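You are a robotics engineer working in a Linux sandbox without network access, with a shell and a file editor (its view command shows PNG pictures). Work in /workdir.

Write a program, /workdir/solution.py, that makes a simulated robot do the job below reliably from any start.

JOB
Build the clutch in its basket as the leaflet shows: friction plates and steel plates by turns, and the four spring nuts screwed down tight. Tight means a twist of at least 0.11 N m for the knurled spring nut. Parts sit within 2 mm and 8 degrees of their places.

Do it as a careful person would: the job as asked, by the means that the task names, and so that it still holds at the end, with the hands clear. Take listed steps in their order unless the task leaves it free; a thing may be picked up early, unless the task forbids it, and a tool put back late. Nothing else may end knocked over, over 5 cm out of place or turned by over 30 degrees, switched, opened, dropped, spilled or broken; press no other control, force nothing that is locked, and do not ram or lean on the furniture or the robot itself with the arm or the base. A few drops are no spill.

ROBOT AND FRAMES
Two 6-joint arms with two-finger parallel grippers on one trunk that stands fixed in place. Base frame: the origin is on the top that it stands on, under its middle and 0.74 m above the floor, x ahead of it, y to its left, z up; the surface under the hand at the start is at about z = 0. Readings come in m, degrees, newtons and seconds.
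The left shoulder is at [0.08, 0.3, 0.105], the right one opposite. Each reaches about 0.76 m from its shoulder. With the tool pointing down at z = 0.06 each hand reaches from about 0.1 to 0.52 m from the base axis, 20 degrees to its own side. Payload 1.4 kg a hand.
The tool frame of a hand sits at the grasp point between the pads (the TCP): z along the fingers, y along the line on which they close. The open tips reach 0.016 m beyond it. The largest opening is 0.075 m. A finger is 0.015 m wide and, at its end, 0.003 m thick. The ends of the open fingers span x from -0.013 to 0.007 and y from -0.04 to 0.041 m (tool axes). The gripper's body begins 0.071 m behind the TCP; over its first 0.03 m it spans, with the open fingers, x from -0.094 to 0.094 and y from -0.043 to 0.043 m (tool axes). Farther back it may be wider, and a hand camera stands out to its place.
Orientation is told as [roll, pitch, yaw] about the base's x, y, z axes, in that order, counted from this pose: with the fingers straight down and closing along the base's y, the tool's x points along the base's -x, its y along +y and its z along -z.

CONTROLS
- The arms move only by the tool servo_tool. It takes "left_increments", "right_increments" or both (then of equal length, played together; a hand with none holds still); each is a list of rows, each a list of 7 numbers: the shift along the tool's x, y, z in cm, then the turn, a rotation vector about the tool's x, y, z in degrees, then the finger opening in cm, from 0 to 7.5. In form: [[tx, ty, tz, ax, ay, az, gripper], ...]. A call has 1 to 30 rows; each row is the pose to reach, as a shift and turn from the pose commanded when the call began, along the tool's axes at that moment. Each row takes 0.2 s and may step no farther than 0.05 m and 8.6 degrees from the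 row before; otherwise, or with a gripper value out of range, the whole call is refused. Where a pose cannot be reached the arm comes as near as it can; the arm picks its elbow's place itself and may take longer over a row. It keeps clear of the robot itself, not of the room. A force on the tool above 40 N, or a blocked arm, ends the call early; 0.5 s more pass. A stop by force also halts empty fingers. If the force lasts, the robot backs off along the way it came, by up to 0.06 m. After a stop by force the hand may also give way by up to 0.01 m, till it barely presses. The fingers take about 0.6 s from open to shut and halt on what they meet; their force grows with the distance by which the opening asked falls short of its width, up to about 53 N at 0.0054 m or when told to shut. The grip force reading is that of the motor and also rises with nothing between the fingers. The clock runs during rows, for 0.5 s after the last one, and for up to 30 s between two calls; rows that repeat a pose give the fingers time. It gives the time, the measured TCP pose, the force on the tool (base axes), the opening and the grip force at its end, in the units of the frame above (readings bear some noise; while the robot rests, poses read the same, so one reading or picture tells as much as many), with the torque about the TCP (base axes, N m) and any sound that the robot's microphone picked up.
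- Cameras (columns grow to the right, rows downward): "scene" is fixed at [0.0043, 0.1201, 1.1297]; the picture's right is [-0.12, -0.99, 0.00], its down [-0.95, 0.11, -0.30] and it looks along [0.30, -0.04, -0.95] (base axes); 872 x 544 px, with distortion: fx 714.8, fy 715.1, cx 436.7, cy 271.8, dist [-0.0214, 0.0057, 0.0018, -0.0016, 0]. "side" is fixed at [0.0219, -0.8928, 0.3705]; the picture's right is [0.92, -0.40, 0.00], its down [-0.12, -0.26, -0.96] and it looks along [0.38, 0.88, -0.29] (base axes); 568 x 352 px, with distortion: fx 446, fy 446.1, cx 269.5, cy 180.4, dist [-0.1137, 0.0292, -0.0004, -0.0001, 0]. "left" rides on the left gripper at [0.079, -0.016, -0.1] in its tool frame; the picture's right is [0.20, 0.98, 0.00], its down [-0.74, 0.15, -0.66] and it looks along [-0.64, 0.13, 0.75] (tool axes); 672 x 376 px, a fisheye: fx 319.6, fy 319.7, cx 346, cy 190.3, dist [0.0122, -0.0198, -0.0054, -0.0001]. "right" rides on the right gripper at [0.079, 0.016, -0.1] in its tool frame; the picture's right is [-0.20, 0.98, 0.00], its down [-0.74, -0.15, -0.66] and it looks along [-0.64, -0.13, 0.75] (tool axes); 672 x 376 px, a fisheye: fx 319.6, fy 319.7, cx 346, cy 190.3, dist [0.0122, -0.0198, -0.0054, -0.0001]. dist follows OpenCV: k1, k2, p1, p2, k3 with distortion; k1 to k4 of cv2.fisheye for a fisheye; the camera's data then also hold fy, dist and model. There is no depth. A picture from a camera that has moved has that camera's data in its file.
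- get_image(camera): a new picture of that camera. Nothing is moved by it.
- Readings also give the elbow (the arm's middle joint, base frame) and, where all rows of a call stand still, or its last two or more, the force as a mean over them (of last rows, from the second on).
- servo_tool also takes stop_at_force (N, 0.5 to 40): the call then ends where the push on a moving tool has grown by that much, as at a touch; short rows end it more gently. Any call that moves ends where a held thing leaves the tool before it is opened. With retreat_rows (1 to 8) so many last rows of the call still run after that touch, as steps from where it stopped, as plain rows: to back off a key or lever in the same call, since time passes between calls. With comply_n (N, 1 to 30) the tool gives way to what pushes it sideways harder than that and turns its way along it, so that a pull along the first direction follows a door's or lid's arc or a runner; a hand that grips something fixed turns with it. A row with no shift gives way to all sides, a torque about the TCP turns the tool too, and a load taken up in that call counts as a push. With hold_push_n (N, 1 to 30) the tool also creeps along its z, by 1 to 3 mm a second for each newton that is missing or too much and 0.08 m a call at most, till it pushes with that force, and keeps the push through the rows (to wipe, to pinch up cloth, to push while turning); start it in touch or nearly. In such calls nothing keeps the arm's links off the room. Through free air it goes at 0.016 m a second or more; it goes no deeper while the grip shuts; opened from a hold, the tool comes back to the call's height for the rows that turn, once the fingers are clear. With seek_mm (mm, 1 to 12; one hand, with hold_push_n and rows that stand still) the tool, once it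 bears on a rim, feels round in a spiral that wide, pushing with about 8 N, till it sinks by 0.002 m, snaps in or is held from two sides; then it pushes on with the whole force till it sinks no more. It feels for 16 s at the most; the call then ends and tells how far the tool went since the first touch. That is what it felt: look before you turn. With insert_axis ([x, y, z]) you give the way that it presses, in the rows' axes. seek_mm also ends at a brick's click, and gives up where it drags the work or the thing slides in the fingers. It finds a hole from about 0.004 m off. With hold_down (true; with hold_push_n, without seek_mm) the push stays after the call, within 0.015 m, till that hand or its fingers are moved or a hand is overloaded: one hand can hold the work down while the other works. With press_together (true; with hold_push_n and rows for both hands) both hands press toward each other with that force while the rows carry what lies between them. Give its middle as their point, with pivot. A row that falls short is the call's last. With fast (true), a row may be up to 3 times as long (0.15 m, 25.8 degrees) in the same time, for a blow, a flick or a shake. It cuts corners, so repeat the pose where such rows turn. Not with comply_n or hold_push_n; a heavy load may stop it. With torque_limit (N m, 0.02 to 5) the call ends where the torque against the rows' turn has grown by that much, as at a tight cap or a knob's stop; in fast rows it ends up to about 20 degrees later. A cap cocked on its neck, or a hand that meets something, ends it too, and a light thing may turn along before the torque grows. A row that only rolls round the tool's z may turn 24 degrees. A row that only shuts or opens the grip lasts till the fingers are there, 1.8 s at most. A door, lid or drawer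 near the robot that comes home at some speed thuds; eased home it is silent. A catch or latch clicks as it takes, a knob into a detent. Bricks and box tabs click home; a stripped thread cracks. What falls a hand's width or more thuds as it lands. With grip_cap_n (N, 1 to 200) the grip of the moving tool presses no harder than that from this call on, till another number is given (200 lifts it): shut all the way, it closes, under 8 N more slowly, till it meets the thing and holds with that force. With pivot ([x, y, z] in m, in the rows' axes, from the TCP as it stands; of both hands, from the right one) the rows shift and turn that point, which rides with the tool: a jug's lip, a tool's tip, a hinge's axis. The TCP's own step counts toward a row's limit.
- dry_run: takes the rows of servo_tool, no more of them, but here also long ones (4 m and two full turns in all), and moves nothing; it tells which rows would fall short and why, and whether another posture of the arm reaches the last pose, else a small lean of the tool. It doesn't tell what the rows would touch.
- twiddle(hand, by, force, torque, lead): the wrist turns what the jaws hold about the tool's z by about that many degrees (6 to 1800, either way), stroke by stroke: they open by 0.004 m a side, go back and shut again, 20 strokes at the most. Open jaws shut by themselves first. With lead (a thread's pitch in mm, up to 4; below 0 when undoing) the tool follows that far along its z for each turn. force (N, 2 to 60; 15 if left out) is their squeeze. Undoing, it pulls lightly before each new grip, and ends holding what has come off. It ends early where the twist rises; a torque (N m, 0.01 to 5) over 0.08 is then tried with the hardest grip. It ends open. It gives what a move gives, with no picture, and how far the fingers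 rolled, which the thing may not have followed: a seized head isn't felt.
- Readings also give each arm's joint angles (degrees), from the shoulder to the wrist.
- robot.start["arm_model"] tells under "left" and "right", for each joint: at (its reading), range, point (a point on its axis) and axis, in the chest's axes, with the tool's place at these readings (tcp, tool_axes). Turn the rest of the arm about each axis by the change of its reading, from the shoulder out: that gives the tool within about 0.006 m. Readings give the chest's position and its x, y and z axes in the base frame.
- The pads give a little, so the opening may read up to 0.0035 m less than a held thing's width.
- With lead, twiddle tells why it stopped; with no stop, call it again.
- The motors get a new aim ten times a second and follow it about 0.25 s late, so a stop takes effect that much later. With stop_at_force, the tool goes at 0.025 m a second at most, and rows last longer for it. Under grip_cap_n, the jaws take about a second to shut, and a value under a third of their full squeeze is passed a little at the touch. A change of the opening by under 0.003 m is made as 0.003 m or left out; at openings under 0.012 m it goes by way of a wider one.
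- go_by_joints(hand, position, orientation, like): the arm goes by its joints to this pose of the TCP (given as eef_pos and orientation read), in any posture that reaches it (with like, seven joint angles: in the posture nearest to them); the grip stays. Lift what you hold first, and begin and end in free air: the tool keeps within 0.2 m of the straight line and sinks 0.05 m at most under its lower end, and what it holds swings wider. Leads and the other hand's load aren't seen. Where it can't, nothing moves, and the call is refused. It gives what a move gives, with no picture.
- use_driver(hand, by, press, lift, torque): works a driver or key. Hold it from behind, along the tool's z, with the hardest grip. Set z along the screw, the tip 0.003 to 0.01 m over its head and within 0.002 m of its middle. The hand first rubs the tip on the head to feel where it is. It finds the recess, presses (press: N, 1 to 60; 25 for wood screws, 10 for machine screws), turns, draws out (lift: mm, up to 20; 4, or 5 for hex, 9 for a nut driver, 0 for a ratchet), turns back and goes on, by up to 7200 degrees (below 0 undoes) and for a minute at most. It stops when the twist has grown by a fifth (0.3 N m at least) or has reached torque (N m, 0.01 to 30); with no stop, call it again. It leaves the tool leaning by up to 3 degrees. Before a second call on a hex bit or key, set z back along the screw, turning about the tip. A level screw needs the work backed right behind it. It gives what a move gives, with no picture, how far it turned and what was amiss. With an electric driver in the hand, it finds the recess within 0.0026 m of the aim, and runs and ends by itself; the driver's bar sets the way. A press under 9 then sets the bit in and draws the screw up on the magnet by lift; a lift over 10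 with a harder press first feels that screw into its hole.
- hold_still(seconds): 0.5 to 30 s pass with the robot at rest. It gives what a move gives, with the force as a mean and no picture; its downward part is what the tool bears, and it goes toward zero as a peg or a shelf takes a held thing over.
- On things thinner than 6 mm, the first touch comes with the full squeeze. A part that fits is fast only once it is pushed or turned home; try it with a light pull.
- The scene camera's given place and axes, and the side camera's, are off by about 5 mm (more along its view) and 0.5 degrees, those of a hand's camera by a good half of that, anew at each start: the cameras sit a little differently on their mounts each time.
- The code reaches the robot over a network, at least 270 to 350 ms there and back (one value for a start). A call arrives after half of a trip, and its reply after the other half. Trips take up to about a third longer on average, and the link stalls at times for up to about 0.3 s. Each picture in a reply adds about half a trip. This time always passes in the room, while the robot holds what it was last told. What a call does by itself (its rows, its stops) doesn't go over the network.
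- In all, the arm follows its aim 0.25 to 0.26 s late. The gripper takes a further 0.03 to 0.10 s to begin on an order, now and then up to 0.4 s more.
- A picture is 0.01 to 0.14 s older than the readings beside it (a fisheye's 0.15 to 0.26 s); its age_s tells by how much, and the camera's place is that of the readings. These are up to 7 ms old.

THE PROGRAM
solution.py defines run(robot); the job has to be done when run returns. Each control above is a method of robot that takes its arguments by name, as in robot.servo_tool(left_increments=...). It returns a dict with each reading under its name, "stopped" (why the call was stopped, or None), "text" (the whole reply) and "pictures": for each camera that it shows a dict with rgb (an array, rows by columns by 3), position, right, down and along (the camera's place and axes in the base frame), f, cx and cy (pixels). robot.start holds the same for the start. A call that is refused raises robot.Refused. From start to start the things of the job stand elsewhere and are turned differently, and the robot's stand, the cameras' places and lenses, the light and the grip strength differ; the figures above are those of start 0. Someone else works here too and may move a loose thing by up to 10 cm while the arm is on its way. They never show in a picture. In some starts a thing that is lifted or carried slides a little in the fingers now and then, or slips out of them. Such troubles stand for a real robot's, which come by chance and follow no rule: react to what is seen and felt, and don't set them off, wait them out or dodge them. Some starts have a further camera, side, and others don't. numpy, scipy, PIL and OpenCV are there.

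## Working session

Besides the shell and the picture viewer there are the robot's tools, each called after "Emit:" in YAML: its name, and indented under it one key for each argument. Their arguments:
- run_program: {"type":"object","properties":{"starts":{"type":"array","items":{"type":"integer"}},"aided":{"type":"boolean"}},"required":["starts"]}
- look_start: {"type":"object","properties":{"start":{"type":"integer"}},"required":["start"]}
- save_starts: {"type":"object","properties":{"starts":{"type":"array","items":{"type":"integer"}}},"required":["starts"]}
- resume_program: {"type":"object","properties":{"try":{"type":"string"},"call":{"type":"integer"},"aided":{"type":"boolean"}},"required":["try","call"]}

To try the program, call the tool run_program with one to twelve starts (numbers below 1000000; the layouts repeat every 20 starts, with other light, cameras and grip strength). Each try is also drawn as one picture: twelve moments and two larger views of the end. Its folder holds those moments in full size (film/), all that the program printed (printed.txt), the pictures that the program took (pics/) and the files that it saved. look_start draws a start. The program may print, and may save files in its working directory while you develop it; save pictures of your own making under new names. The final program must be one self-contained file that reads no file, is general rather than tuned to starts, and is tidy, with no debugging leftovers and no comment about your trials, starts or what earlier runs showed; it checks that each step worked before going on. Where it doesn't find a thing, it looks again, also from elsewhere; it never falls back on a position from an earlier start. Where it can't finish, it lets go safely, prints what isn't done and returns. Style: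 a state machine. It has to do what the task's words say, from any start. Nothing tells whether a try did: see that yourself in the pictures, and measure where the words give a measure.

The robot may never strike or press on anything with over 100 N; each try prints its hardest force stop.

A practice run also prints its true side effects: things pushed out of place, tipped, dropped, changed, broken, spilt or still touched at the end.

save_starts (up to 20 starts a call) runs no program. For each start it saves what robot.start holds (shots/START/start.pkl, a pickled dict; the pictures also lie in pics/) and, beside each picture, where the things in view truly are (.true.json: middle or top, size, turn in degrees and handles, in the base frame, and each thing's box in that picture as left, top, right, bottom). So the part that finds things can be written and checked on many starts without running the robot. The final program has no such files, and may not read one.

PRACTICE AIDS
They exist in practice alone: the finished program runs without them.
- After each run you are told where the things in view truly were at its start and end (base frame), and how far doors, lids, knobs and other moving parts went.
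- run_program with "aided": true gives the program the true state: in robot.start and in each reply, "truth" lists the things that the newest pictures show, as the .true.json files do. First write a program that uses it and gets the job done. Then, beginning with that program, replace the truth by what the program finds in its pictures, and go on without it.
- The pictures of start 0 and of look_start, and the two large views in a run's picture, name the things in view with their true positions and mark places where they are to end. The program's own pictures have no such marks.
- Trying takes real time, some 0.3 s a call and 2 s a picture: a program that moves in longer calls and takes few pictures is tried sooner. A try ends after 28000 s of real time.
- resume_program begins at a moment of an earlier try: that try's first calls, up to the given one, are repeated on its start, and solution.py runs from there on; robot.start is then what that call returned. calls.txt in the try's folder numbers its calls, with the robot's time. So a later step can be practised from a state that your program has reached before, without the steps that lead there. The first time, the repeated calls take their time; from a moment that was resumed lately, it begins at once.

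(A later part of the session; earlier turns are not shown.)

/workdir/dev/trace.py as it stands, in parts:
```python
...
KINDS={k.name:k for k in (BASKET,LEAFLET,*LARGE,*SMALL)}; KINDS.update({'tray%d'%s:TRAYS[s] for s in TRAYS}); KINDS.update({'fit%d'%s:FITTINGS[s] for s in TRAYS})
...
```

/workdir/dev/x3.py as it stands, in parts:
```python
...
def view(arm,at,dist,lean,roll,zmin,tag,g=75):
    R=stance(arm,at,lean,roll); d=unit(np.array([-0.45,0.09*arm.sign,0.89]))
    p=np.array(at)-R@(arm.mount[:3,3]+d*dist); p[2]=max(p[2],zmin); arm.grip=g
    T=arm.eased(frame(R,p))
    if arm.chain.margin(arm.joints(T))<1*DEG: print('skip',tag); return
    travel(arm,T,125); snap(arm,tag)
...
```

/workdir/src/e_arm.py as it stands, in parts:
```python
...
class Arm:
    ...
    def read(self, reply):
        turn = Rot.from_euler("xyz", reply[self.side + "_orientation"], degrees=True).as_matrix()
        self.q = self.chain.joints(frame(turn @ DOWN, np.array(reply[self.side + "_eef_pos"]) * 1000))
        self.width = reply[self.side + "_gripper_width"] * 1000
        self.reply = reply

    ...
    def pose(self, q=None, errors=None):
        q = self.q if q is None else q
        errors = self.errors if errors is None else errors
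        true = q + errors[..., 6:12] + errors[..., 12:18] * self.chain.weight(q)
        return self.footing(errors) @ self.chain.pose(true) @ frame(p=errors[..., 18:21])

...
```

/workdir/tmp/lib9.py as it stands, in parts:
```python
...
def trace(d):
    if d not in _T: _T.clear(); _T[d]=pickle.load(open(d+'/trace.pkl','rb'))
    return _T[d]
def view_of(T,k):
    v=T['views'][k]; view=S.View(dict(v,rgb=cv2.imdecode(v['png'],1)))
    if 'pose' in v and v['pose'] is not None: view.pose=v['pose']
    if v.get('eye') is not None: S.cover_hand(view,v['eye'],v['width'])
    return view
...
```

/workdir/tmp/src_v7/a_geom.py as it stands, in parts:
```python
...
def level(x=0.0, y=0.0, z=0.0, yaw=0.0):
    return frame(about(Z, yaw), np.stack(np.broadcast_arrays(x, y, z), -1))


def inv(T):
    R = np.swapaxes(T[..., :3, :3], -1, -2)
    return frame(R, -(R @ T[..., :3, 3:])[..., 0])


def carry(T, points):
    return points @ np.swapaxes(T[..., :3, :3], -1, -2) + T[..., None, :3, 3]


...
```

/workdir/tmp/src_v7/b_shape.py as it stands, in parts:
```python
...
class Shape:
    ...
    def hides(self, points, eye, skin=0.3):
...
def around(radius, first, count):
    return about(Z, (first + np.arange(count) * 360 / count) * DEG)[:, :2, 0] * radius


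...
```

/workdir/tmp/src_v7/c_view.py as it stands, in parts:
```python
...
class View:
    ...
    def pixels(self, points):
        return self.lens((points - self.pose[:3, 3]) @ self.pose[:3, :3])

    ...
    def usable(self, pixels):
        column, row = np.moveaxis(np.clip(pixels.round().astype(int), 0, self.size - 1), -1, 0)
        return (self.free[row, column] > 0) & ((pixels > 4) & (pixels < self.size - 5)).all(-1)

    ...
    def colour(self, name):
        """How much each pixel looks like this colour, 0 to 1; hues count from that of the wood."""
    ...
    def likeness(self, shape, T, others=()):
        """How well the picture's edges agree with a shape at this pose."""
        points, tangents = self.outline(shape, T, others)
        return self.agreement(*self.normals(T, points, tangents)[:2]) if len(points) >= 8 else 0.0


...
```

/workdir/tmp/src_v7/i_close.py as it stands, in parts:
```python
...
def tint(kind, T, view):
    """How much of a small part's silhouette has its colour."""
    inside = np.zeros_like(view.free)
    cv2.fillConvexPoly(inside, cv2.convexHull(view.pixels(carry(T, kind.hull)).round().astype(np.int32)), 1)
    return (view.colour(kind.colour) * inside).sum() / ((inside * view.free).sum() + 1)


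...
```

```bash
cd /workdir; sed -n 286,314p src/l_job.py; cat tmp/slipx.py; cat dev/mk.py; cat tmp/fal.py; cat tmp/ed.py
```

```text
                for hand in self.hands:
                    hand.barred = []
                break
            self.move, hand, tool = move, move.arm, move.pick @ move.grip
            self.use(hand)
            start, lifted = hand.above(tool)
            way = tool, start, between(tool, lifted, 0.4), lifted
            if hand.reaches(*way, margin=margin) and hand.reaches(move.goal @ move.grip):
                return self.pick
        raise Trouble(f"no way to grasp the {self.part.kind.name}")

    def pick(self):
        """Looks once more from just above the part, takes it and lifts it."""
        hand, move, part, kind = self.hand, self.move, self.part, self.part.kind
        hand.grip = min(OPEN, move.width + 2 * move.gap)
        hand.travel(hand.above(move.pick @ move.grip)[0])
        others = hiders(thing for thing in self.fixtures() if thing is not part and norm(thing.at - part.at) < 150)
        if kind in LARGE:
            found = measure_large(kind, varied(move.pick, turns=(-10, -5, 0, 5, 10)), hand.snap(), 6, others)
        else:
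            found = measure_large(kind, [move.pick], hand.snap(), 6, others, [3, 3, 0.3, 0.02, 0.02, 0.01])
        if found.score < 0.3:
            raise Trouble(f"the {kind.name} is not where it was")
        move.pick = found.pose
        self.banned.append(move.pick @ move.grip)
        hand.straight(move.pick @ move.grip @ frame(p=-18 * Z), pace=0.4)
        hand.arrive(move.pick @ move.grip)
        if not hand.squeeze(move.width):
            raise Trouble(f"the fingers missed the {kind.name}")
import random
SLIPPED=set(); RNG=[]
_travel0=Hand.travel
def _sliptravel(self,goal):
    if not RNG: RNG.append(random.Random(int(abs(self.robot.start['pictures']['scene']['f'])*1000)))
    step=STATES[-1][2] if STATES else 0
    if self.load and NOW['state']=='align' and step not in SLIPPED:
        SLIPPED.add(step)
        if RNG[0].random()<0.33:
            path=self.route(goal,215); k=RNG[0].randint(len(path)//4,len(path)-1)
            if path[0,2,3]>self.pose()[2,3]+8: self.straight(path[0],pace=.7,rest=0)
            self.go(path[:k+1],pace=.7)
            say('  INJECT',self.load.kind.name,k,len(path),(self.pose()@self.held)[:3,3])
            self.set_grip(self.width+10,4); self.set_grip(0,4)
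            raise Trouble('injected')
    _travel0(self,goal)
Hand.travel=_sliptravel
"""mk.py [stop=N] [resume=RUN:call] [exp=file] | final"""
import sys,glob,os,re,pickle,base64; sys.path.insert(0,'/workdir/dev')
from build import build
files=sorted(os.path.basename(f) for f in glob.glob('/workdir/src/?_*.py'))
o=dict(a.split('=') for a in sys.argv[1:] if '=' in a)
head=open('/workdir/src/head.txt').read() if os.path.exists('/workdir/src/head.txt') else ''
if 'final' in sys.argv: build(files,head=head); sys.exit()
src=''.join(open('/workdir/src/'+f).read() for f in files if f>='l')
names=sorted(set(re.findall(r'(?:return|else|state =|state=|or) self\.(\w+)\b(?![(.\[])',src))&set(re.findall(r'def (\w+)\(self\):',src))-set(re.findall(r'@property\n\s+def (\w+)',src)))
res=None
if 'resume' in o:
    run,call=o['resume'].split(':'); S=pickle.load(open(glob.glob(f'/workdir/runs/{run}*/trace.pkl')[0],'rb'))['states']
    s=next(s for s in S if s[0]==int(call) and s[1]==o.get('state',s[1])); res=(s[0],o.get('goto',s[1]),base64.b64encode(s[3]).decode()); print('resume at',s[:3])
open('/workdir/tmp/cfg.py','w').write(f"STOP_AT={o.get('stop',99)}\nSTATE_NAMES={names}\nRESUME={res!r}\n"+(open(o['exp']).read() if 'exp' in o else ''))
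build(files+['/workdir/tmp/cfg.py','/workdir/dev/trace.py']); print(names)
from lib9 import *
import time
cases=pickle.load(open(f'/workdir/tmp/cases_{sys.argv[1]}.pkl','rb')); tiles=[]
def scene(T,k):
    job=job_at(T,T['views'][k]['call']); v=view_of(T,k); v.pose=S.camera_frame(T['views'][k])@job.correction
    for h in job.hands: h.q=h.joints(h.eased(S.frame(h.facing(h.bays[0],10),h.bays[0])))
    return S.Scene(v,job.hands)
for d,call,b,a,l in cases:
    if len(sys.argv)>2 and d[-3:] not in sys.argv[2:]: continue
    T=trace(d); job=job_at(T,call,'recover'); part=job.part; kind=part.kind
    near=(job.hand.pose()@job.hand.held)[:3,3]*[1,1,0.3]
    A,B=scene(T,a),scene(T,b); A.fits=[]; t0=time.time()
    things=[t for t in job.things[1:] if t is not part and (t.kind not in S.SMALL or t.close)]
    P=A.fallen(kind,B,near,things)
    print(d[-3:],a,kind.name,near.round(),'%.1fs'%(time.time()-t0),[(p[:3,3].round().tolist(),round(S.tilt_of(p)/S.DEG)) for p in P[:2]],[round(float(f.score),2) for f in A.fits[:3]])
    c=A.view.pixels(P[0][:3,3] if P else near); k=2.0
    t=cv2.resize(cv2.getRectSubPix(A.view.rgb,(120,120),tuple(map(float,c))),None,fx=k,fy=k,interpolation=cv2.INTER_CUBIC)[...,::-1].copy()
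    for p in P[:1]:
        for q in A.view.pixels(S.carry(p,A.view.outline(kind.shape,p)[0][::2])): cv2.circle(t,tuple(((q-c+60)*k).round().astype(int)),1,(0,255,0),-1)
    cv2.putText(t,'%s v%d'%(d[-3:],a),(3,15),0,0.5,(0,255,255),1); tiles.append(t)
while len(tiles)%6: tiles.append(tiles[0]*0)
cv2.imwrite('/workdir/tmp/a.png',np.vstack([np.hstack(tiles[i:i+6]) for i in range(0,len(tiles),6)]))
def sub(f,a,b,n=1):
    p='/workdir/src/'+f if not f.startswith('/') else f; s=open(p).read(); assert s.count(a)>=1,(f,a); open(p,'w').write(s.replace(a,b) if n==0 else s.replace(a,b,n))
def cut(f,a,b,new):
    p='/workdir/src/'+f if not f.startswith('/') else f; s=open(p).read(); i=s.index(a); j=s.index(b,i+1) if b else len(s); open(p,'w').write(s[:i]+new+s[j:])
```

```bash
cd /workdir; cat dev/trace.py; cat tmp/lib9.py; cat tmp/drops.py; cat tmp/col.py
```

```text
# ======== development only ========
import pickle, base64, zlib, time as _time, traceback
np.set_printoptions(suppress=True,linewidth=200,precision=1)
KINDS={k.name:k for k in (BASKET,LEAFLET,*LARGE,*SMALL)}; KINDS.update({'tray%d'%s:TRAYS[s] for s in TRAYS}); KINDS.update({'fit%d'%s:FITTINGS[s] for s in TRAYS})
KEYS={id(k):n for n,k in KINDS.items()}
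class Proxy:
    def __init__(s,r,n=0): s.r,s.n,s.t,s.start,s.Refused,s.pics=r,n,0,r.start,r.Refused,0
    def __getattr__(s,name):
        def call(**k):
            s.n+=1; a=getattr(s.r,name)(**k); s.t=a.get('time',s.t)
            if a.get('stopped') or 'sound' in a or name in('twiddle',): say('    [%d %s] %s | %s'%(s.n,name,a.get('stopped'),a.get('sound')))
            if name=='servo_tool' and 'out of reach' in a['text']: say('    [%d short] %s'%(s.n,' '.join(l for l in a['text'].split('\n') if 'reach' in l)[:300]))
            if name=='dry_run' and 'short' in a['text']: say('    [%d dry] %s'%(s.n,a['text'][:120]))
            if 'left_eef_pos' in a and name!='dry_run':
                side=k.get('hand') or ('left' if 'left_increments' in k else 'right'); g=lambda n:a[side+'_'+n]
                CALLS.append('%d t%.1f %s %s %s r%d g%.2f %s %s w %.1f ff %.0f F %s M %s %s'%(s.n,s.t,NOW.get('state'),name[:5],side[0],len(k.get(side+'_increments',[])),k.get(side+'_increments',[[0]])[-1][-1],np.array(g('eef_pos'))*1e3,g('orientation'),g('gripper_width')*1e3,g('finger_force'),g('wrist_force'),g('torque'),a['text'] if name=='twiddle' else ''))
            return a
        return call
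def encode(job):
    table={}
    def enc(o):
        if id(o) in KEYS: return ('K',KEYS[id(o)])
        if isinstance(o,Proxy): return ('R',)
        if isinstance(o,(View,Scene)): return ('V',None)
        if isinstance(o,(list,dict,tuple)) or hasattr(o,'__dict__'):
            if id(o) not in table:
                table[id(o)]=None; keep.append(o)
                table[id(o)]=(('list',[enc(v) for v in o]) if isinstance(o,(list,tuple)) else ('dict',{k:enc(v) for k,v in o.items() if k not in('pictures','truth')}) if isinstance(o,dict)
                    else (type(o).__name__,{k:enc(v) for k,v in o.__dict__.items() if k not in('grips','steps')}))
            return ('O',id(o))
        return ('V',o)
    keep=[]; root=enc(job); return pickle.dumps((root,table))
def decode(data,robot):
    root,table=pickle.loads(data); made={}
    def dec(e):
        if e[0]=='K': return KINDS[e[1]]
        if e[0]=='R': return robot
        if e[0]=='V': return e[1]
        if e[1] not in made:
            c,body=table[e[1]]
            if c=='list': o=made[e[1]]=[]; o+=[dec(v) for v in body]
            elif c=='dict': o=made[e[1]]={}; o.update({k:dec(v) for k,v in body.items()})
            else: o=made[e[1]]=object.__new__(globals()[c]); o.__dict__.update({k:dec(v) for k,v in body.items()})
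        return made[e[1]]
    job=dec(root); job.grips=all_grips()
    for k,v in dict(setbacks=0,blanks=[],calibrated=True,retries=0,lookouts=[],turned=0.0).items(): job.__dict__.setdefault(k,v)
    for t in job.things: t.__dict__.setdefault('doubt',0.); t.__dict__.setdefault('sided',t.kind is PIN)
    job.things[0]=stands(job.hands)
    for h in job.hands: h.__dict__.setdefault('barred',[]); h.__dict__.setdefault('bays',[np.array([20,h.sign*540,170.])])
    return job
CALLS=[]; LINES=[]; FITS=[]; VIEWS=[]; STATES=[]; NOW={}
def say(*a): LINES.append(' '.join(map(str,a)))
_View=View.__init__
def _init(s,p):
    _View(s,p); s.no=len(VIEWS); VIEWS.append(dict({k:v for k,v in p.items() if k!='rgb'},call=NOW['robot'].n,state=NOW.get('state'),png=cv2.imencode('.png',p['rgb'])[1]))
View.__init__=_init
def _note(view,kind,f,guess,others=()):
    VIEWS[view.no].update(pose=view.pose,q=getattr(view,'q',None),width=getattr(view,'width',None),eye=view.arm.eye() if hasattr(view,'arm') else None)
    FITS.append((view.no,KEYS[id(kind)],f.pose,f.score,guess,[(next((n for n,k in KINDS.items() if k.shape is s),None),T) for s,T in others]))
_ml,_ms=measure_large,measure_small
def measure_large(kind,guesses,view,radius,others=(),spread=LOOSE):
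    guess=guesses[len(guesses)//2]; f=_ml(kind,guesses,view,radius,others,spread); _note(view,kind,f,guess,others); d=to_twist(inv(guess)@f.pose)
    if NOW['state']!='calibrate': say('    v%d %s %.2f n%d d %s %s'%(view.no,kind.name[:8],f.score,f.count,f.pose[:3,3]-guess[:3,3],d[3:]/DEG))
    return f
def measure_small(kind,near,views,*a,**k):
    f=_ms(kind,near,views,*a,**k)
    for v in views: _note(v,kind,f,level(*near))
    say('    v%d %s %.2f at %s tilt %.0f'%(views[0].no,kind.name,f.score,f.pose[:3,3],tilt_of(f.pose)/DEG)); return f
_fd=Clutch.find_due
def _find_due(s,view):
    seat,f=_fd(s,view); d=to_twist(inv(seat)@f.pose); _note(view,s.step.kind,f,seat,s.hiders(seat@inv(s.seat(s.step))))
    say('    DUE v%d %s %.2f n%d'%(view.no,s.step.kind.name,f.score,f.count),d[:3],d[3:]/DEG,'twist %.1f'%(s.twist/DEG)); return seat,f
Clutch.find_due=_find_due
_sink=Hand.sink
def _logsink(s,goal,slack):
    n=NOW['robot'].n; r=_sink(s,goal,slack); say('    sink',r,'lag %.1f of %.1f'%(s.pose()[2,3]-goal[2,3],slack),'calls %d'%(NOW['robot'].n-n)); return r
Hand.sink=_logsink
_arrive=Hand.arrive
def _logarrive(s,goal,*a):
    n=NOW['robot'].n; _arrive(s,goal,*a); say('    arrive',(NOW['robot'].n-n+1)//2,s.pose()[:3,3]-goal[:3,3])
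Hand.arrive=_logarrive
_play=Arm.play
def _logplay(s,c,**k):
    r=_play(s,c,**k); CALLS[-1]+=' LAG %s q %s sag %s'%(c[-1,:3,3]-s.chain.pose(s.q)[:3,3],(s.chain.joints(c[-1])-s.q)/DEG,s.sag/DEG); return r
Arm.play=_logplay
def _lean(T): return np.arccos(np.clip(-T[2,2],-1,1))/DEG
def _wrap(name):
    inner=getattr(Job,name)
    def state(self):
        r=NOW['robot']; NOW['state']=name; nb=len(self.built) if self.clutch else 0; STATES.append((r.n,name,nb,zlib.compress(encode(self)))); t0=_time.process_time()
        say('%d t%.0f %s'%(r.n,r.t,name), (self.step.kind.name+' #%d'%nb) if name=='choose' else '')
        if name=='choose' and nb>=STOP_AT: return None
        try: nxt=inner(self)
        except (Trouble,r.Refused) as e: say('  TROUBLE',e); raise
        except Exception: say('  TROUBLE',traceback.format_exc()); raise
        h=getattr(self,'hand',None)
        if name=='plan' and self.move and self.move.arm: m=self.move; say('    %s %s cost %.1f at %s tilt %.0f lean %.0f/%.0f goal z %.0f gap %.0f held %s %.0fs'%(m.arm.side,'final' if self.final else 'ASIDE',m.cost,m.pick[:3,3],tilt_of(m.pick)/DEG,_lean(m.pick@m.grip),_lean(m.goal@m.grip),m.goal[2,3],m.gap,inv(m.grip)[:3,3],_time.process_time()-t0))
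        if name in('pick','align','study_load') and h.load: say('    width %.1f held %s'%(h.width,h.held[:3,3]))
        if name=='lower': say('    drop %.1f'%self.drop)
        if name=='screw': say('    turned %.0f stops %d sweep %.0f'%(self.turned/DEG,self.stops,-self.stroke[1][-1]/DEG))
        return nxt
    state.__name__=name; setattr(Job,name,state)
import re as _re
for _n in STATE_NAMES: _wrap(_n)
def run(robot):
    r=NOW['robot']=Proxy(robot,RESUME[0] if RESUME else 0)
    try:
        if RESUME:
            job=decode(zlib.decompress(base64.b64decode(RESUME[2])),r); NOW['state']=RESUME[1]
            if 'experiment' in globals(): experiment(job)
            else: job.run(getattr(job,RESUME[1]))
        elif 'experiment' in globals(): NOW['state']='exp'; experiment(Job(r))
        else: job=Job(r); job.run(job.set_out)
    except Exception: say(traceback.format_exc()); print(traceback.format_exc()[-700:])
    print('t %.0f cpu %.0f'%(r.t,_time.process_time()))
    open('moves.txt','w').write('\n'.join(CALLS)+'\n'); open('trace.txt','w').write('\n'.join(LINES)+'\n'); pickle.dump(dict(fits=FITS,views=VIEWS,states=STATES),open('trace.pkl','wb'))
import sys,glob,re,pickle,cv2,numpy as np,importlib.util,zlib
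sp=importlib.util.spec_from_file_location('sol','/workdir/solution.py'); S=importlib.util.module_from_spec(sp); sp.loader.exec_module(S)
S.NOW['robot']=type('R',(),{'n':0}); S.NOW['state']='x'
_T={}
def trace(d):
    if d not in _T: _T.clear(); _T[d]=pickle.load(open(d+'/trace.pkl','rb'))
    return _T[d]
def view_of(T,k):
    v=T['views'][k]; view=S.View(dict(v,rgb=cv2.imdecode(v['png'],1)))
    if 'pose' in v and v['pose'] is not None: view.pose=v['pose']
    if v.get('eye') is not None: S.cover_hand(view,v['eye'],v['width'])
    return view
def job_at(T,call,state=None):
    s=[s for s in T['states'] if s[0]<=call and state in (None,s[1])][-1]
    return S.decode(zlib.decompress(s[3]),None)
"""drops.py RUN [kind]: scene crops after each injected drop"""
import sys,glob,re,pickle,cv2,numpy as np
sys.path.insert(0,'/workdir'); 
run=sys.argv[1]; want=sys.argv[2] if len(sys.argv)>2 else ''
import importlib.util
sp=importlib.util.spec_from_file_location('sol','/workdir/solution.py'); S=importlib.util.module_from_spec(sp); sp.loader.exec_module(S)
tiles=[]; cases=[]
for d in sorted(glob.glob(f'/workdir/runs/{run}_start*')):
    L=open(d+'/trace.txt').read().split('\n'); T=None
    for i,l in enumerate(L):
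        if ('INJECT' in l or 'TROUBLE' in l and 'left the tool' in l) and re.search(want,l):
            T=T or pickle.load(open(d+'/trace.pkl','rb'))
            call=next(int(x.split()[0]) for x in L[i:] if re.match(r'\d+ t',x))
            sc=[k for k,v in enumerate(T['views']) if v.get('model')!='fisheye' and 'fish' not in str(v.get('model'))]
            after=[k for k in sc if T['views'][k]['call']>call]
            if not after: continue
            before=[k for k in sc if T['views'][k]['call']<call][-1]
            v=T['views'][after[0]]; rgb=cv2.imdecode(v['png'],1); S.NOW['robot']=type('R',(),{'n':0}); view=S.View(dict(v,rgb=rgb))
            st=[s for s in T['states'] if s[0]<=call][-1]
            b=next(f[2] for f in T['fits'][::-1] if f[1]=='basket')[:3,3]
            c=view.pixels(b+[0,0,30]); t=cv2.resize(cv2.getRectSubPix(rgb,(180,170),tuple(map(float,c))),None,fx=1.7,fy=1.7,interpolation=cv2.INTER_CUBIC)[...,::-1].copy()
            cv2.putText(t,'%s v%d c%d'%(d.split('start')[1],after[0],call),(3,15),0,0.5,(0,255,255),1); tiles.append(t); cases.append((d,call,before,after[0],l))
pickle.dump(cases,open(f'/workdir/tmp/cases_{run}.pkl','wb'))
while len(tiles)%5: tiles.append(tiles[0]*0)
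cv2.imwrite('/workdir/tmp/a.png',np.vstack([np.hstack(tiles[i:i+5]) for i in range(0,len(tiles),5)]))
from lib9 import *
from collections import defaultdict
R=defaultdict(list)
for d in sorted(glob.glob('/workdir/runs/03[89]_start*')):
    T=trace(d); L=open(d+'/trace.txt').read()
    for m in re.finditer(r'DUE v(\d+) (friction plate|steel plate|pressure plate) (\S+) n\d+ (\[.*?\])',L):
        k=int(m.group(1)); v=T['views'][k]
        if v['state']!='check': continue
        f=[f for f in T['fits'] if f[0]==k and f[1]==m.group(2)][-1]; seat=f[4]; kind=S.KINDS[f[1]]
        view=view_of(T,k); pts=S.carry(seat,np.c_[S.around(47.5,0,72),np.full(72,3.)])
        keep=view.usable(view.pixels(pts))
        for n,P in f[5]:
            if n in('basket','hub'):
                loc=S.carry(S.inv(P),np.vstack([view.pose[:3,3],pts])); keep&=~S.KINDS[n].shape.hides(loc[1:],loc[0])
        c,r=view.pixels(pts[keep]).round().astype(int).T
        R[m.group(2)].append((round(float(view.colour('brown')[r,c].mean()),2),round(float(view.colour('grey')[r,c].mean()),2),round(float(view.colour('red')[r,c].mean()),2),int(keep.sum()),d[-3:],k,m.group(3)))
for n,l in R.items():
    l.sort(key=lambda x:x[1]); print(n,len(l)); print(' low grey',l[:9]); print(' high grey',l[-22:])
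pickle.dump(dict(R),open('/workdir/tmp/col.pkl','wb'))
```

```bash
cd /workdir; cat src/c_view.py; sed -n 1,140p src/e_arm.py
```

```text
from b_shape import *


# ---------------------------------------------------------------- fitting shapes to pictures

WOOD = np.array([0.17, 0.32])  # its usual log ratios of red to green and of green to blue


def camera_frame(picture):
    axes = np.array([picture["right"], picture["down"], picture["along"]]).T
    return frame(Rot.from_matrix(axes).as_matrix(), np.array(picture["position"]) * 1000)


class View:
    """A picture with its lens, the camera's pose and the pixels that may be used."""

    def __init__(self, picture):
        self.rgb = picture["rgb"]
        self.size = np.array(self.rgb.shape[1::-1])
        self.focal = np.array([picture["f"], picture.get("fy", picture["f"])])
        self.centre = np.array([picture["cx"], picture["cy"]])
        self.dist = np.array(picture.get("dist", [0.0] * 5), float)
        self.fisheye = picture.get("model") == "fisheye"
        self.pose = camera_frame(picture)
        self.tone = cv2.GaussianBlur(np.sqrt(self.rgb.astype(np.float32) + 10) * 22, (0, 0), 0.6)
        self.free = np.ones(self.rgb.shape[:2], np.uint8)
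        self.directions = self.colours = None

    def lens(self, points):
        """Pixels of points that are given in the camera's frame."""
        d, flat = self.dist, points[..., :2]
        if self.fisheye:
            radius = norm(flat) + 1e-9
            angle = np.arctan2(radius, points[..., 2])
            square = np.minimum(angle ** 2, 2)
            flat = flat * (angle * np.polyval([d[3], d[2], d[1], d[0], 1], square) / radius)[..., None]
        else:
            flat = flat / np.maximum(points[..., 2:], 1)
            square = np.minimum((flat ** 2).sum(-1, keepdims=True), 1)
            flat = flat * (np.polyval([d[4], d[1], d[0], 1], square) + 2 * flat @ d[[3, 2], None]) + square * d[[3, 2]]
        return flat * self.focal + self.centre

    def pixels(self, points):
        return self.lens((points - self.pose[:3, 3]) @ self.pose[:3, :3])

    def rays(self, pixels):
        pixels = np.reshape(pixels, (-1, 1, 2)).astype(float)
        K = np.r_[np.c_[np.diag(self.focal), self.centre], [Z]]
        flat = (cv2.fisheye.undistortPoints if self.fisheye else cv2.undistortPoints)(pixels, K, self.dist)
        return unit(np.c_[flat.reshape(-1, 2), np.ones(len(pixels))]) @ self.pose[:3, :3].T

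    def ground(self, pixels, z):
        """Where the rays through these pixels meet the height z, or each of several heights."""
        rays, drop = self.rays(pixels), np.asarray(z)[..., None, None] - self.pose[2, 3]
        return self.pose[:3, 3] + rays * drop / np.minimum(rays[:, 2:], -1e-3)

    def usable(self, pixels):
        column, row = np.moveaxis(np.clip(pixels.round().astype(int), 0, self.size - 1), -1, 0)
        return (self.free[row, column] > 0) & ((pixels > 4) & (pixels < self.size - 5)).all(-1)

    def cover(self, pixels, grow=7):
        hull = cv2.convexHull(pixels.round().astype(np.int32))
        cv2.fillConvexPoly(self.free, hull, 0)
        cv2.polylines(self.free, [hull], True, 0, grow)

    def colour(self, name):
        """How much each pixel looks like this colour, 0 to 1; hues count from that of the wood."""
        def ramp(value, low, high):
            return np.clip((value - low) / (high - low), 0, 1)

        if self.colours is None:
            smooth = cv2.GaussianBlur(self.rgb.astype(np.float32), (0, 0), 0.7)
            logs, light = np.log(smooth + 6), smooth[..., 1]
            hue = logs[..., :2] - logs[..., 1:]
            wood = (self.free > 0) & (norm(hue - WOOD) < 0.2)
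            hue -= np.median(hue[wood], 0) if wood.sum() > 5000 else np.float32(WOOD)
            wood = (norm(hue) < 0.11).astype(np.float32)[..., None]
            hue -= cv2.blur(hue * wood, (61, 61)) / (cv2.blur(wood, (61, 61))[..., None] + 0.05)
            red, yellow = hue[..., 0], hue[..., 1]
            brass = ramp(yellow - red / 2, 0.12, 0.34) * ramp(red, 0.35, 0.25)
            glare = ramp(light, 228, 246) * ramp(light / cv2.medianBlur(light.astype(np.uint8), 91).clip(1), 1.05, 1.15)
            patches = cv2.connectedComponents(cv2.dilate((glare > 0.1).astype(np.uint8), np.ones((3, 3))))[1]
            glare *= np.isin(patches, patches[cv2.dilate(brass, np.ones((3, 3))) > 0.5])  # brass may shine white
            joined = cv2.morphologyEx(np.maximum(brass, glare), cv2.MORPH_CLOSE, np.ones((3, 3)))
            brass = np.maximum(brass, joined * (patches > 0))
            self.colours = {"grey": ramp(-red - yellow, 0.1, 0.3), "blue": ramp(-red - yellow, 0.6, 0.9),
                            "cold": ramp(-red - yellow, 0, 1), "brass": brass,
                            "brown": ramp(red - yellow / 3, 0.05, 0.15) * ramp(red, 0.6, 0.4),
                            "red": ramp(red, 0.4, 0.7) * ramp(yellow, 0.25, 0.1), "wood": ramp(norm(hue), 0.22, 0.12)}
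        return self.colours[name] * self.free

    def outline(self, shape, T, others=()):
        """The shape's edge points that this picture shows, with their tangents."""
        eye = carry(inv(T), self.pose[None, :3, 3])[0]
        points, tangents = shape.edges(eye)
        world = carry(T, points)
        keep = self.usable(self.pixels(world)) & (norm(np.cross(tangents, unit(eye - points))) > 0.3)
        keep[keep] = ~shape.hides(points[keep], eye)
        for other, place in others:
            local = carry(inv(place), np.vstack([self.pose[:3, 3], world[keep]]))
            keep[keep] = ~other.hides(local[1:], local[0])
        return points[keep], tangents[keep]

    def normals(self, T, points, tangents):
        """Pixels of edge points, the edge's normal there, and its shift per twist of the shape."""
        near = self.pixels(carry(T, points + 0.01 * np.r_[[0 * X], np.eye(3)][:, None]))
        slope = np.moveaxis(near[1:] - near[0], 0, 1) / 0.01
        normals = unit((tangents[:, None] @ slope)[:, 0, ::-1] * [-1, 1])
        shift = (slope @ normals[..., None])[..., 0]
        return near[0], normals, np.c_[shift, np.cross(points, shift)]

    def nearest_edges(self, pixels, normals, reach):
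        """The distance along each normal to the best edge within reach, and its strength."""
        steps = np.arange(-np.ceil(reach) - 2, np.ceil(reach) + 2.1, 0.5)
        profile = 0
        for aside in (-1, 0, 1):
            at = (pixels + aside * normals[:, ::-1] * [1, -1])[:, None] + normals[:, None] * steps[:, None]
            profile = profile + cv2.remap(self.tone, at.astype(np.float32), None, cv2.INTER_CUBIC,
                                          borderMode=cv2.BORDER_REPLICATE) / 3
        slope = norm(profile[:, 2:] - profile[:, :-2])
        before, here, after = slope[:, :-2], slope[:, 1:-1], slope[:, 2:]
        offset = steps[2:-2] + 0.25 * (before - after) / np.minimum(before - 2 * here + after, -1e-6)
        peak = (here >= before) & (here > after) & (np.abs(offset) <= reach)
        offset, strength = offset * peak, here ** 2 / (here ** 2 + 100) * peak
        best = np.arange(len(pixels)), (strength * np.exp(-(offset / reach) ** 2)).argmax(1)
        return offset[best], strength[best]

    def agreement(self, pixels, normals):
        """How well the picture has edges with these normals at these pixels, on average."""
        if self.directions is None:
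            smooth = cv2.GaussianBlur(self.tone, (0, 0), 0.8)
            gx, gy = cv2.Sobel(smooth, cv2.CV_32F, 1, 0) / 8, cv2.Sobel(smooth, cv2.CV_32F, 0, 1) / 8
            xx, xy, yy = (gx * gx).sum(2), (gx * gy).sum(2), (gy * gy).sum(2)
            maps = np.array([cv2.GaussianBlur(((xx * c * c + 2 * xy * c * s + yy * s * s) / (xx + yy + 25)) ** 2, (0, 0), 1.2)
                             for c, s in around(1, 0, 16)[:8].astype(np.float32)])
            self.directions = (maps - maps.mean(0)) * self.free
        bins = np.round(np.arctan2(normals[:, 1], normals[:, 0]) / (np.pi / 8)).astype(int) % 8
        column, row = np.moveaxis(np.clip(pixels.round().astype(int), 0, self.size - 1), -1, 0)
        return self.directions[bins, row, column].mean(-1)

    def likeness(self, shape, T, others=()):
        """How well the picture's edges agree with a shape at this pose."""
        points, tangents = self.outline(shape, T, others)
        return self.agreement(*self.normals(T, points, tangents)[:2]) if len(points) >= 8 else 0.0


class Fit:
    def __init__(self, pose, score=0.0, information=None, count=0):
        self.pose, self.score, self.information, self.count = pose, score, information, count


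def fit(shape, T, views, spread, reaches=(6, 4, 3, 2, 2, 1.5, 1.5), others=()):
    """Draws a shape onto the edges of the pictures; spread: how far it may stray, as a twist."""
    start, prior = T, np.diag(np.asarray(spread, float) ** -2)
    for step, reach in enumerate(reaches):
        if step % 3 == 0:
            seen = [(view, *view.outline(shape, T, others)) for view in views]
            seen = [item for item in seen if len(item[1]) >= 8]
        if not seen:
            return Fit(T)
        found = []
        for view, points, tangents in seen:
            pixels, normals, slope = view.normals(T, points, tangents)
            found.append((slope, *view.nearest_edges(pixels, normals, reach)))
        slope, offset, strength = map(np.concatenate, zip(*found))
        strayed, change = to_twist(inv(start) @ T), np.zeros(6)
        for _ in range(4):
            weighed = slope.T * strength / (1 + ((offset - slope @ change) / (0.3 * reach)) ** 2)
            change = np.linalg.solve(weighed @ slope + prior, weighed @ offset - prior @ strayed)
        T = T @ from_twist(change)
    score = np.mean(strength * np.exp(-(offset - slope @ change) ** 2 / 0.8))
    return Fit(T, score, weighed @ slope, len(offset))


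def scan(shape, guesses, view, radius, step, others=(), keep=3):
    """Slides each guessed pose about on the level, and gives the best matches."""
    ticks = np.arange(-radius, radius + 0.01, step)
    shifts = np.stack(np.meshgrid(ticks, ticks, 0), -1).reshape(-1, 3)
    ranked = []
    for T in guesses:
        points, tangents = view.outline(shape, T, others)
        if len(points) >= 8:
            thin = max(1, len(points) // 120)
            normals = view.normals(T, points[::thin], tangents[::thin])[1]
            scores = view.agreement(view.pixels(carry(T, points[::thin]) + shifts[:, None]), normals)
            ranked.append((scores.max(), shifted(T, shifts[scores.argmax()])))
    return [T for _, T in sorted(ranked, key=lambda item: -item[0])[:keep]]
from c_view import *
from d_kin import *


# ---------------------------------------------------------------- moving an arm

STICK = np.array([0.2, 0.52, 0.33, 0.2, 0.33, 0.26]) * DEG  # lag of a moving joint, from friction
ROW_SHIFT, ROW_TURN = 32.0, 7.0 * DEG
OPEN = 75.0


class Arm:
    """Takes true poses, and makes up for the errors of the readings and for the joints' friction.

    errors: shift and turn of the base (6), zero offsets (6) and give under weight (6) of the
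    joints, shift of the fingers (3), shift and turn of the camera on its mount (6).
    """

    def __init__(self, robot, side):
        self.robot, self.side = robot, side
        self.sign = 1 if side == "left" else -1
        self.chain = Chain(robot.start["arm_model"][side], np.array(robot.start["chest position"]))
        self.errors = np.zeros(27)
        self.sag = np.zeros(6)
        self.grip = OPEN
        self.barred = []  # postures in which the arm would meet the robot itself
        self.read(robot.start)
        self.mount = inv(self.chain.pose(self.q)) @ camera_frame(robot.start["pictures"][side])
        self.command, self.sure = None, False

    def read(self, reply):
        turn = Rot.from_euler("xyz", reply[self.side + "_orientation"], degrees=True).as_matrix()
        self.q = self.chain.joints(frame(turn @ DOWN, np.array(reply[self.side + "_eef_pos"]) * 1000))
        self.width = reply[self.side + "_gripper_width"] * 1000
        self.reply = reply

    def footing(self, errors):
        return frame(p=self.chain.base) @ from_twist(errors[..., :6]) @ frame(p=-self.chain.base)

    def pose(self, q=None, errors=None):
        q = self.q if q is None else q
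        errors = self.errors if errors is None else errors
        true = q + errors[..., 6:12] + errors[..., 12:18] * self.chain.weight(q)
        return self.footing(errors) @ self.chain.pose(true) @ frame(p=errors[..., 18:21])

    def eye(self, errors=None):
        """The camera's pose in the tool's frame."""
        return self.mount @ from_twist((self.errors if errors is None else errors)[..., 21:])

    def joints(self, T):
        true = self.chain.joints(inv(self.footing(self.errors)) @ T @ frame(p=-self.errors[18:21])) - self.errors[6:12]
        return true - self.errors[12:18] * self.chain.weight(true)

    def eased(self, T):
        """Leans the tool outward about its grasp point as far as the wrist and the elbow need."""
        for _ in range(6):
            q = self.joints(T)
            excess = np.maximum(q[..., 3] - self.chain.high[3] + 4 * DEG, 0.3 * (28 * DEG - q[..., 2])).clip(0)
            T = frame(rotation(-excess[..., None] * about(Z, q[..., 0])[..., 1]) @ T[..., :3, :3], T[..., :3, 3])
        return T

    def strain(self, T):
        """What it costs to come near the joints' ends or a barred posture; infinite beyond them."""
        q = self.joints(T)
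        margin = np.minimum(self.chain.margin(q), 0.4 * (q[..., 2] - 24 * DEG)) / DEG
        for posture in self.barred:
            margin = np.minimum(margin, 0.4 * norm(q - posture) / DEG)
        return np.where(margin > 2.5, np.maximum(8 - margin, 0) ** 2 / 60, np.inf)

    def rejoin(self):
        """Gives the arm a known command again; only in free air."""
        goal = self.eased(self.chain.pose(self.q))
        angles = Rot.from_matrix(goal[:3, :3] @ DOWN).as_euler("xyz", degrees=True)
        self.read(self.robot.go_by_joints(hand=self.side, position=(goal[:3, 3] / 1000).tolist(),
                                          orientation=angles.tolist()))
        self.command, self.sure = goal, True

    def rows(self, commands):
        steps, last = to_twist(inv(self.command) @ commands), np.zeros(3)
        for turn in steps[:, 3:]:  # turns run on smoothly beyond half a circle
            last = turn[:] = min(turn, turn - 2 * np.pi * unit(turn), key=lambda vector: norm(vector - last))
        rows = np.c_[steps[:, :3] / 10, steps[:, 3:] / DEG, np.full(len(commands), self.grip / 10)]
        return {self.side + "_increments": rows.tolist()}

    def falls_short(self, poses):
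        """For each of up to 30 true poses on a way, whether the robot's own check finds it out of reach."""
        text = self.robot.dry_run(**self.rows(self.chain.pose(self.joints(poses) + self.sag)))["text"]
        numbers = re.findall(r"\d+", "".join(re.findall(r"fall short: row ([\d, ]+)", text)))
        return np.isin(np.arange(len(poses)) + 1, np.array(numbers, int))

    def play(self, commands, **options):
        """Sends poses as rows, after as many as lead to the first; tells whether they all ran."""
        gap = to_twist(inv(self.command) @ commands[0])
        count = int(max(norm(gap[:3]) / (1.3 * ROW_SHIFT), norm(gap[3:]) / (1.15 * ROW_TURN)))
        if count:
            commands = np.concatenate([between(self.command, commands[0], np.arange(1, count + 1) / (count + 1)), commands])
        for first in range(0, len(commands), 30):
            part = commands[first:first + 30]
            self.read(self.robot.servo_tool(**self.rows(part), **options))
            self.command = part[-1]
            if self.reply["stopped"] or "out of reach" in self.reply["text"]:
                self.command, self.sure = self.chain.pose(self.q), False
                return False
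            lag = to_twist(inv(self.command) @ self.chain.pose(self.q))
            if norm(lag[:3]) > 28 or norm(lag[3:]) > 6 * DEG:
                return False
        return True

    def follow(self, path, free=True, pace=1.0, rest=2, **options):
        """Moves through true poses; in free air the lag that is left teaches the joints' sag."""
        before = self.q
        wanted = np.vstack([before, self.joints(np.reshape(path, (-1, 4, 4)))])
        poses = self.chain.pose(wanted)
        legs = to_twist(inv(poses[:-1]) @ poses[1:])
        length = np.r_[0, np.cumsum(np.maximum(norm(legs[:, :3]) / ROW_SHIFT, norm(legs[:, 3:]) / ROW_TURN) + 1e-6)]
        count = int(np.ceil(length[-1] / pace))
        marks = np.r_[0, 0.3, np.arange(1, count + 1), count + 0.5, count + 0.8] / (count + 0.8) * length[-1]
        wanted = np.stack([np.interp(marks, length, column) for column in wanted.T], 1)
        lead, leads = np.zeros(6), []
        for step in np.diff(wanted, axis=0):
            lead = np.clip(lead + step / (0.12 * DEG), -1, 1)
            leads.append(lead)
        commands = np.clip(wanted[1:] + self.sag + STICK * leads, self.chain.low + 0.3 * DEG, self.chain.high - 0.3 * DEG)
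        commands = np.vstack([commands] + [commands[-1]] * rest)
        if not self.play(self.chain.pose(commands), **options):
            return False
        if free and rest:
            lag = commands[-1] - self.q
            moved = np.abs(self.q - before) > 0.15 * DEG
            self.sag = np.where(moved, self.sag + 0.6 * (lag - STICK * lead - self.sag),
                                np.clip(self.sag, lag - STICK, lag + STICK)).clip(-2.5 * DEG, 2.5 * DEG)
        return True

    def set_grip(self, opening, rows=4, **options):
        self.grip = float(np.clip(opening, 0, OPEN))
        return self.play(np.array([self.command] * rows), **options)
```

```bash
cd /workdir; cat tmp/slips.py; ls runs | sed 's/_start.*//' | sort | uniq -c | tail -20; python3 tmp/slips.py 2>&1 | tail -70
```

```text
import sys,glob,re
for d in sorted(glob.glob('/workdir/runs/03[0-9]_start*')+glob.glob('/workdir/runs/04[0-9]_start*')):
    try: L=open(d+'/trace.txt').read().split('\n')
    except: continue
    part=st=None
    for i,l in enumerate(L):
        m=re.match(r'\d+ t(\d+) (\w+) ?(.*)',l)
        if m:
            st=m.group(2)
            if st=='choose': part=m.group(3); 
        if 'TROUBLE' in l and ('left the tool' in l or 'slipped' in l):
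            before=[x for x in L[:i] if ' cost ' in x][-1]
            nxt=[]; 
            for x in L[i+1:]:
                m=re.match(r'\d+ t(\d+) (\w+) ?(.*)',x)
                if m:
                    nxt.append(m.group(2))
                    if m.group(2)=='choose' and m.group(3)!=part: break
            after=[x for x in L[i:] if ' cost ' in x][:1]
            g=lambda s: re.search(r'at (\[.*?\]) tilt (\d+)',s).group(0) if s else ''
            print(d.split('/')[-1][:12],part,st,g(before),'->',g(after[0] if after else ''),len(nxt))
      1 017
      1 018
      1 019
      1 020
      4 021
      1 022
     12 023
      1 024
      1 025
      1 026
     12 027
      1 028
      1 032
      1 033
      1 034
     12 035
      1 036
      3 037
     12 038
     12 039
035_start100 friction plate #5 pick at [302.3 472.9  16.5] tilt 1 -> at [304.3 474.5  16.3] tilt 0 13
035_start100 friction plate #7 pick at [438.  321.8  16.7] tilt 0 -> at [435.4 321.   16.6] tilt 0 13
035_start100 bearing #11 pick at [507.3 -25.    6. ] tilt 0 -> at [505.5 -25.    6. ] tilt 0 13
035_start113 friction plate #9 pick at [446.8 386.9  17.6] tilt 1 -> at [446.4 387.2  18. ] tilt 1 13
035_start113 pressure plate #10 align at [ 394.2 -357.8   16.3] tilt 1 -> at [ 393.9 -357.5   16.6] tilt 1 13
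038_start203 friction plate #9 align at [419.3 177.5  18.1] tilt 1 -> at [383.7  67.3  22.6] tilt 12 18
038_start207 friction plate #5 align at [274.8 270.5  17.4] tilt 1 -> at [276.7 257.8  17.3] tilt 1 13
038_start207 steel plate #6 pick at [ 282.2 -249.1   17.5] tilt 0 -> at [ 281.  -249.9   17. ] tilt 0 13
038_start211 bearing #11 pick at [ 381.8 -153.2   21.8] tilt 0 -> at [ 377.6 -157.9   21.8] tilt 0 13
038_start214 friction plate #3 align at [259.8 391.3  17.4] tilt 1 -> at [322.3 254.4  20.6] tilt 0 13
038_start214 steel plate #4 align at [ 375.5 -240.7   18. ] tilt 0 -> at [ 345.8 -154.6    9.9] tilt 1 13
038_start214 friction plate #9 pick at [402.6 387.7  17.7] tilt 0 -> at [402.8 386.   17.6] tilt 0 13
038_start215 spacer #1 lower at [635.7 359.    4. ] tilt 0 -> at [458.2  96.5   0.8] tilt 0 4
038_start215 pressure plate #10 pick at [ 428.1 -267.    16.6] tilt 7 -> at [ 425.4 -266.7   16.5] tilt 7 13
039_start160 friction plate #5 align at [300.4 469.3  17.9] tilt 1 -> at [331.9 409.5  18.1] tilt 1 13
039_start161 friction plate #5 align at [280.2 352.   17.8] tilt 1 -> at [340.1 259.1  17.3] tilt 8 13
039_start164 steel plate #4 pick at [313.3  65.9  71.1] tilt 7 ->  10
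039_start178 steel plate #6 pick at [ 287.  -320.8   17.4] tilt 0 -> at [ 288.5 -321.5   17.5] tilt 0 13
```

```bash
cd /workdir/tmp; cat > bore.py <<'EOF'
from lib9 import *
out=[]; ins=[]
def ring(kind,T,view,others):
    pts=S.carry(T,np.c_[S.around(47.5,0,72),np.full(72,3.)]); keep=view.usable(view.pixels(pts))
    for n,P in others:
        if n:
            loc=S.carry(S.inv(P),np.vstack([view.pose[:3,3],pts])); keep&=~S.KINDS[n].shape.hides(loc[1:],loc[0])
    c,r=view.pixels(pts[keep]).round().astype(int).T
    return view.colour(kind.colour)[r,c].sum()/(keep.sum()+1),keep.sum()
for d in sorted(glob.glob('/workdir/runs/03[589]_start*')):
    T=trace(d); L=open(d+'/trace.txt').read()
    for m in re.finditer(r'DUE v(\d+) (bearing) (\S+) n\d+ (\[.*?\])',L):
        k=int(m.group(1)); f=[f for f in T['fits'] if f[0]==k and f[1]==m.group(2)][-1]; view=view_of(T,k)
        out.append((round(float(view.likeness(S.BORE,f[2]@S.level(z=6))),2),float(m.group(3)),round(float(S.tint(S.BEARING,f[2],view)),2),d[-12:],k))
    for f in T['fits']:
        if T['views'][f[0]]['state']=='inspect' and f[1] in('friction plate','steel plate','pressure plate') and f[3]>0.3:
            t,n=ring(S.KINDS[f[1]],f[2],view_of(T,f[0]),f[5]); ins.append((f[1],round(float(t),2),int(n),round(float(f[3]),2),d[-12:],f[0]))
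for o in sorted(out): print(o)
for k in ('friction plate','steel plate','pressure plate'):
    l=sorted(x[1:] for x in ins if x[0]==k); print(k,len(l),l[:10])
EOF
python3 bore.py
```

```text
(-0.05, 0.27, 0.38, '039_start169', 106)
(0.02, 0.26, 0.53, '039_start169', 107)
(0.1, 0.34, 0.71, '039_start169', 108)
(0.11, 0.0, 0.89, '039_start178', 103)
(0.12, 0.0, 0.72, '039_start178', 101)
(0.15, 0.0, 0.81, '039_start178', 102)
(0.22, 0.33, 0.69, '/035_start50', 97)
(0.26, 0.41, 0.7, '/035_start50', 98)
(0.29, 0.63, 0.77, '038_start206', 95)
(0.3, 0.57, 0.84, '039_start160', 96)
(0.3, 0.64, 0.57, '039_start163', 112)
(0.31, 0.45, 0.8, '038_start217', 97)
(0.31, 0.55, 0.66, '035_start109', 95)
(0.33, 0.6, 0.56, '/035_start53', 105)
(0.33, 0.7, 0.8, '038_start215', 98)
(0.34, 0.68, 0.78, '039_start178', 113)
(0.35, 0.56, 0.8, '035_start114', 108)
(0.35, 0.64, 0.81, '038_start231', 101)
(0.35, 0.67, 0.54, '035_start113', 116)
(0.35, 0.68, 0.8, '038_start211', 113)
(0.35, 0.7, 0.77, '038_start214', 104)
(0.36, 0.7, 0.58, '038_start203', 116)
(0.36, 0.73, 0.64, '038_start209', 103)
(0.36, 0.74, 0.6, '035_start103', 96)
(0.37, 0.51, 0.81, '035_start100', 113)
(0.37, 0.65, 0.78, '039_start168', 99)
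(0.38, 0.52, 0.82, '038_start210', 96)
(0.38, 0.64, 0.79, '038_start216', 96)
(0.39, 0.64, 0.9, '/035_start53', 104)
(0.39, 0.72, 0.78, '039_start161', 102)
(0.4, 0.66, 0.79, '/035_start31', 96)
(0.4, 0.69, 0.89, '038_start213', 100)
(0.41, 0.39, 0.76, '/035_start50', 96)
(0.42, 0.74, 0.9, '035_start113', 115)
(0.44, 0.58, 0.73, '/035_start35', 100)
(0.44, 0.81, 0.95, '035_start103', 95)
(0.45, 0.67, 0.88, '035_start109', 94)
(0.45, 0.78, 0.76, '038_start207', 104)
(0.46, 0.84, 0.85, '039_start163', 111)
(0.48, 0.72, 0.88, '/035_start37', 100)
(0.48, 0.79, 0.82, '038_start209', 102)
(0.48, 0.81, 0.9, '038_start203', 115)
(0.49, 0.57, 0.78, '038_start217', 98)
(0.49, 0.68, 0.75, '039_start174', 108)
(0.49, 0.71, 0.78, '039_start160', 97)
(0.49, 0.78, 0.85, '038_start214', 103)
(0.51, 0.73, 0.9, '035_start114', 107)
friction plate 139 [(0.98, 68, 0.67, '038_start206', 77), (0.98, 69, 0.61, '039_start162', 114), (0.98, 69, 0.62, '039_start162', 79), (0.98, 69, 0.71, '/035_start50', 76), (0.98, 70, 0.64, '039_start162', 35), (0.98, 71, 0.65, '038_start231', 82), (0.98, 71, 0.65, '039_start160', 55), (0.98, 71, 0.67, '035_start103', 63), (0.98, 71, 0.69, '/035_start37', 35), (0.98, 72, 0.61, '038_start217', 76)]
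steel plate 100 [(0.88, 68, 0.68, '038_start215', 69), (0.88, 72, 0.61, '/035_start35', 69), (0.98, 70, 0.79, '038_start203', 50), (0.99, 68, 0.67, '039_start174', 63), (0.99, 68, 0.68, '039_start174', 51), (0.99, 68, 0.7, '039_start174', 79), (0.99, 69, 0.49, '038_start217', 69), (0.99, 69, 0.59, '038_start210', 71), (0.99, 69, 0.61, '/035_start35', 43), (0.99, 69, 0.69, '038_start213', 47)]
pressure plate 34 [(0.98, 69, 0.71, '039_start169', 96), (0.99, 68, 0.71, '039_start174', 94), (0.99, 69, 0.68, '039_start174', 91), (0.99, 69, 0.74, '038_start203', 99), (0.99, 70, 0.71, '038_start215', 83), (0.99, 70, 0.71, '039_start169', 93), (0.99, 70, 0.73, '039_start178', 91), (0.99, 71, 0.58, '/035_start35', 86), (0.99, 72, 0.45, '035_start109', 82), (0.99, 72, 0.56, '038_start217', 83)]
```

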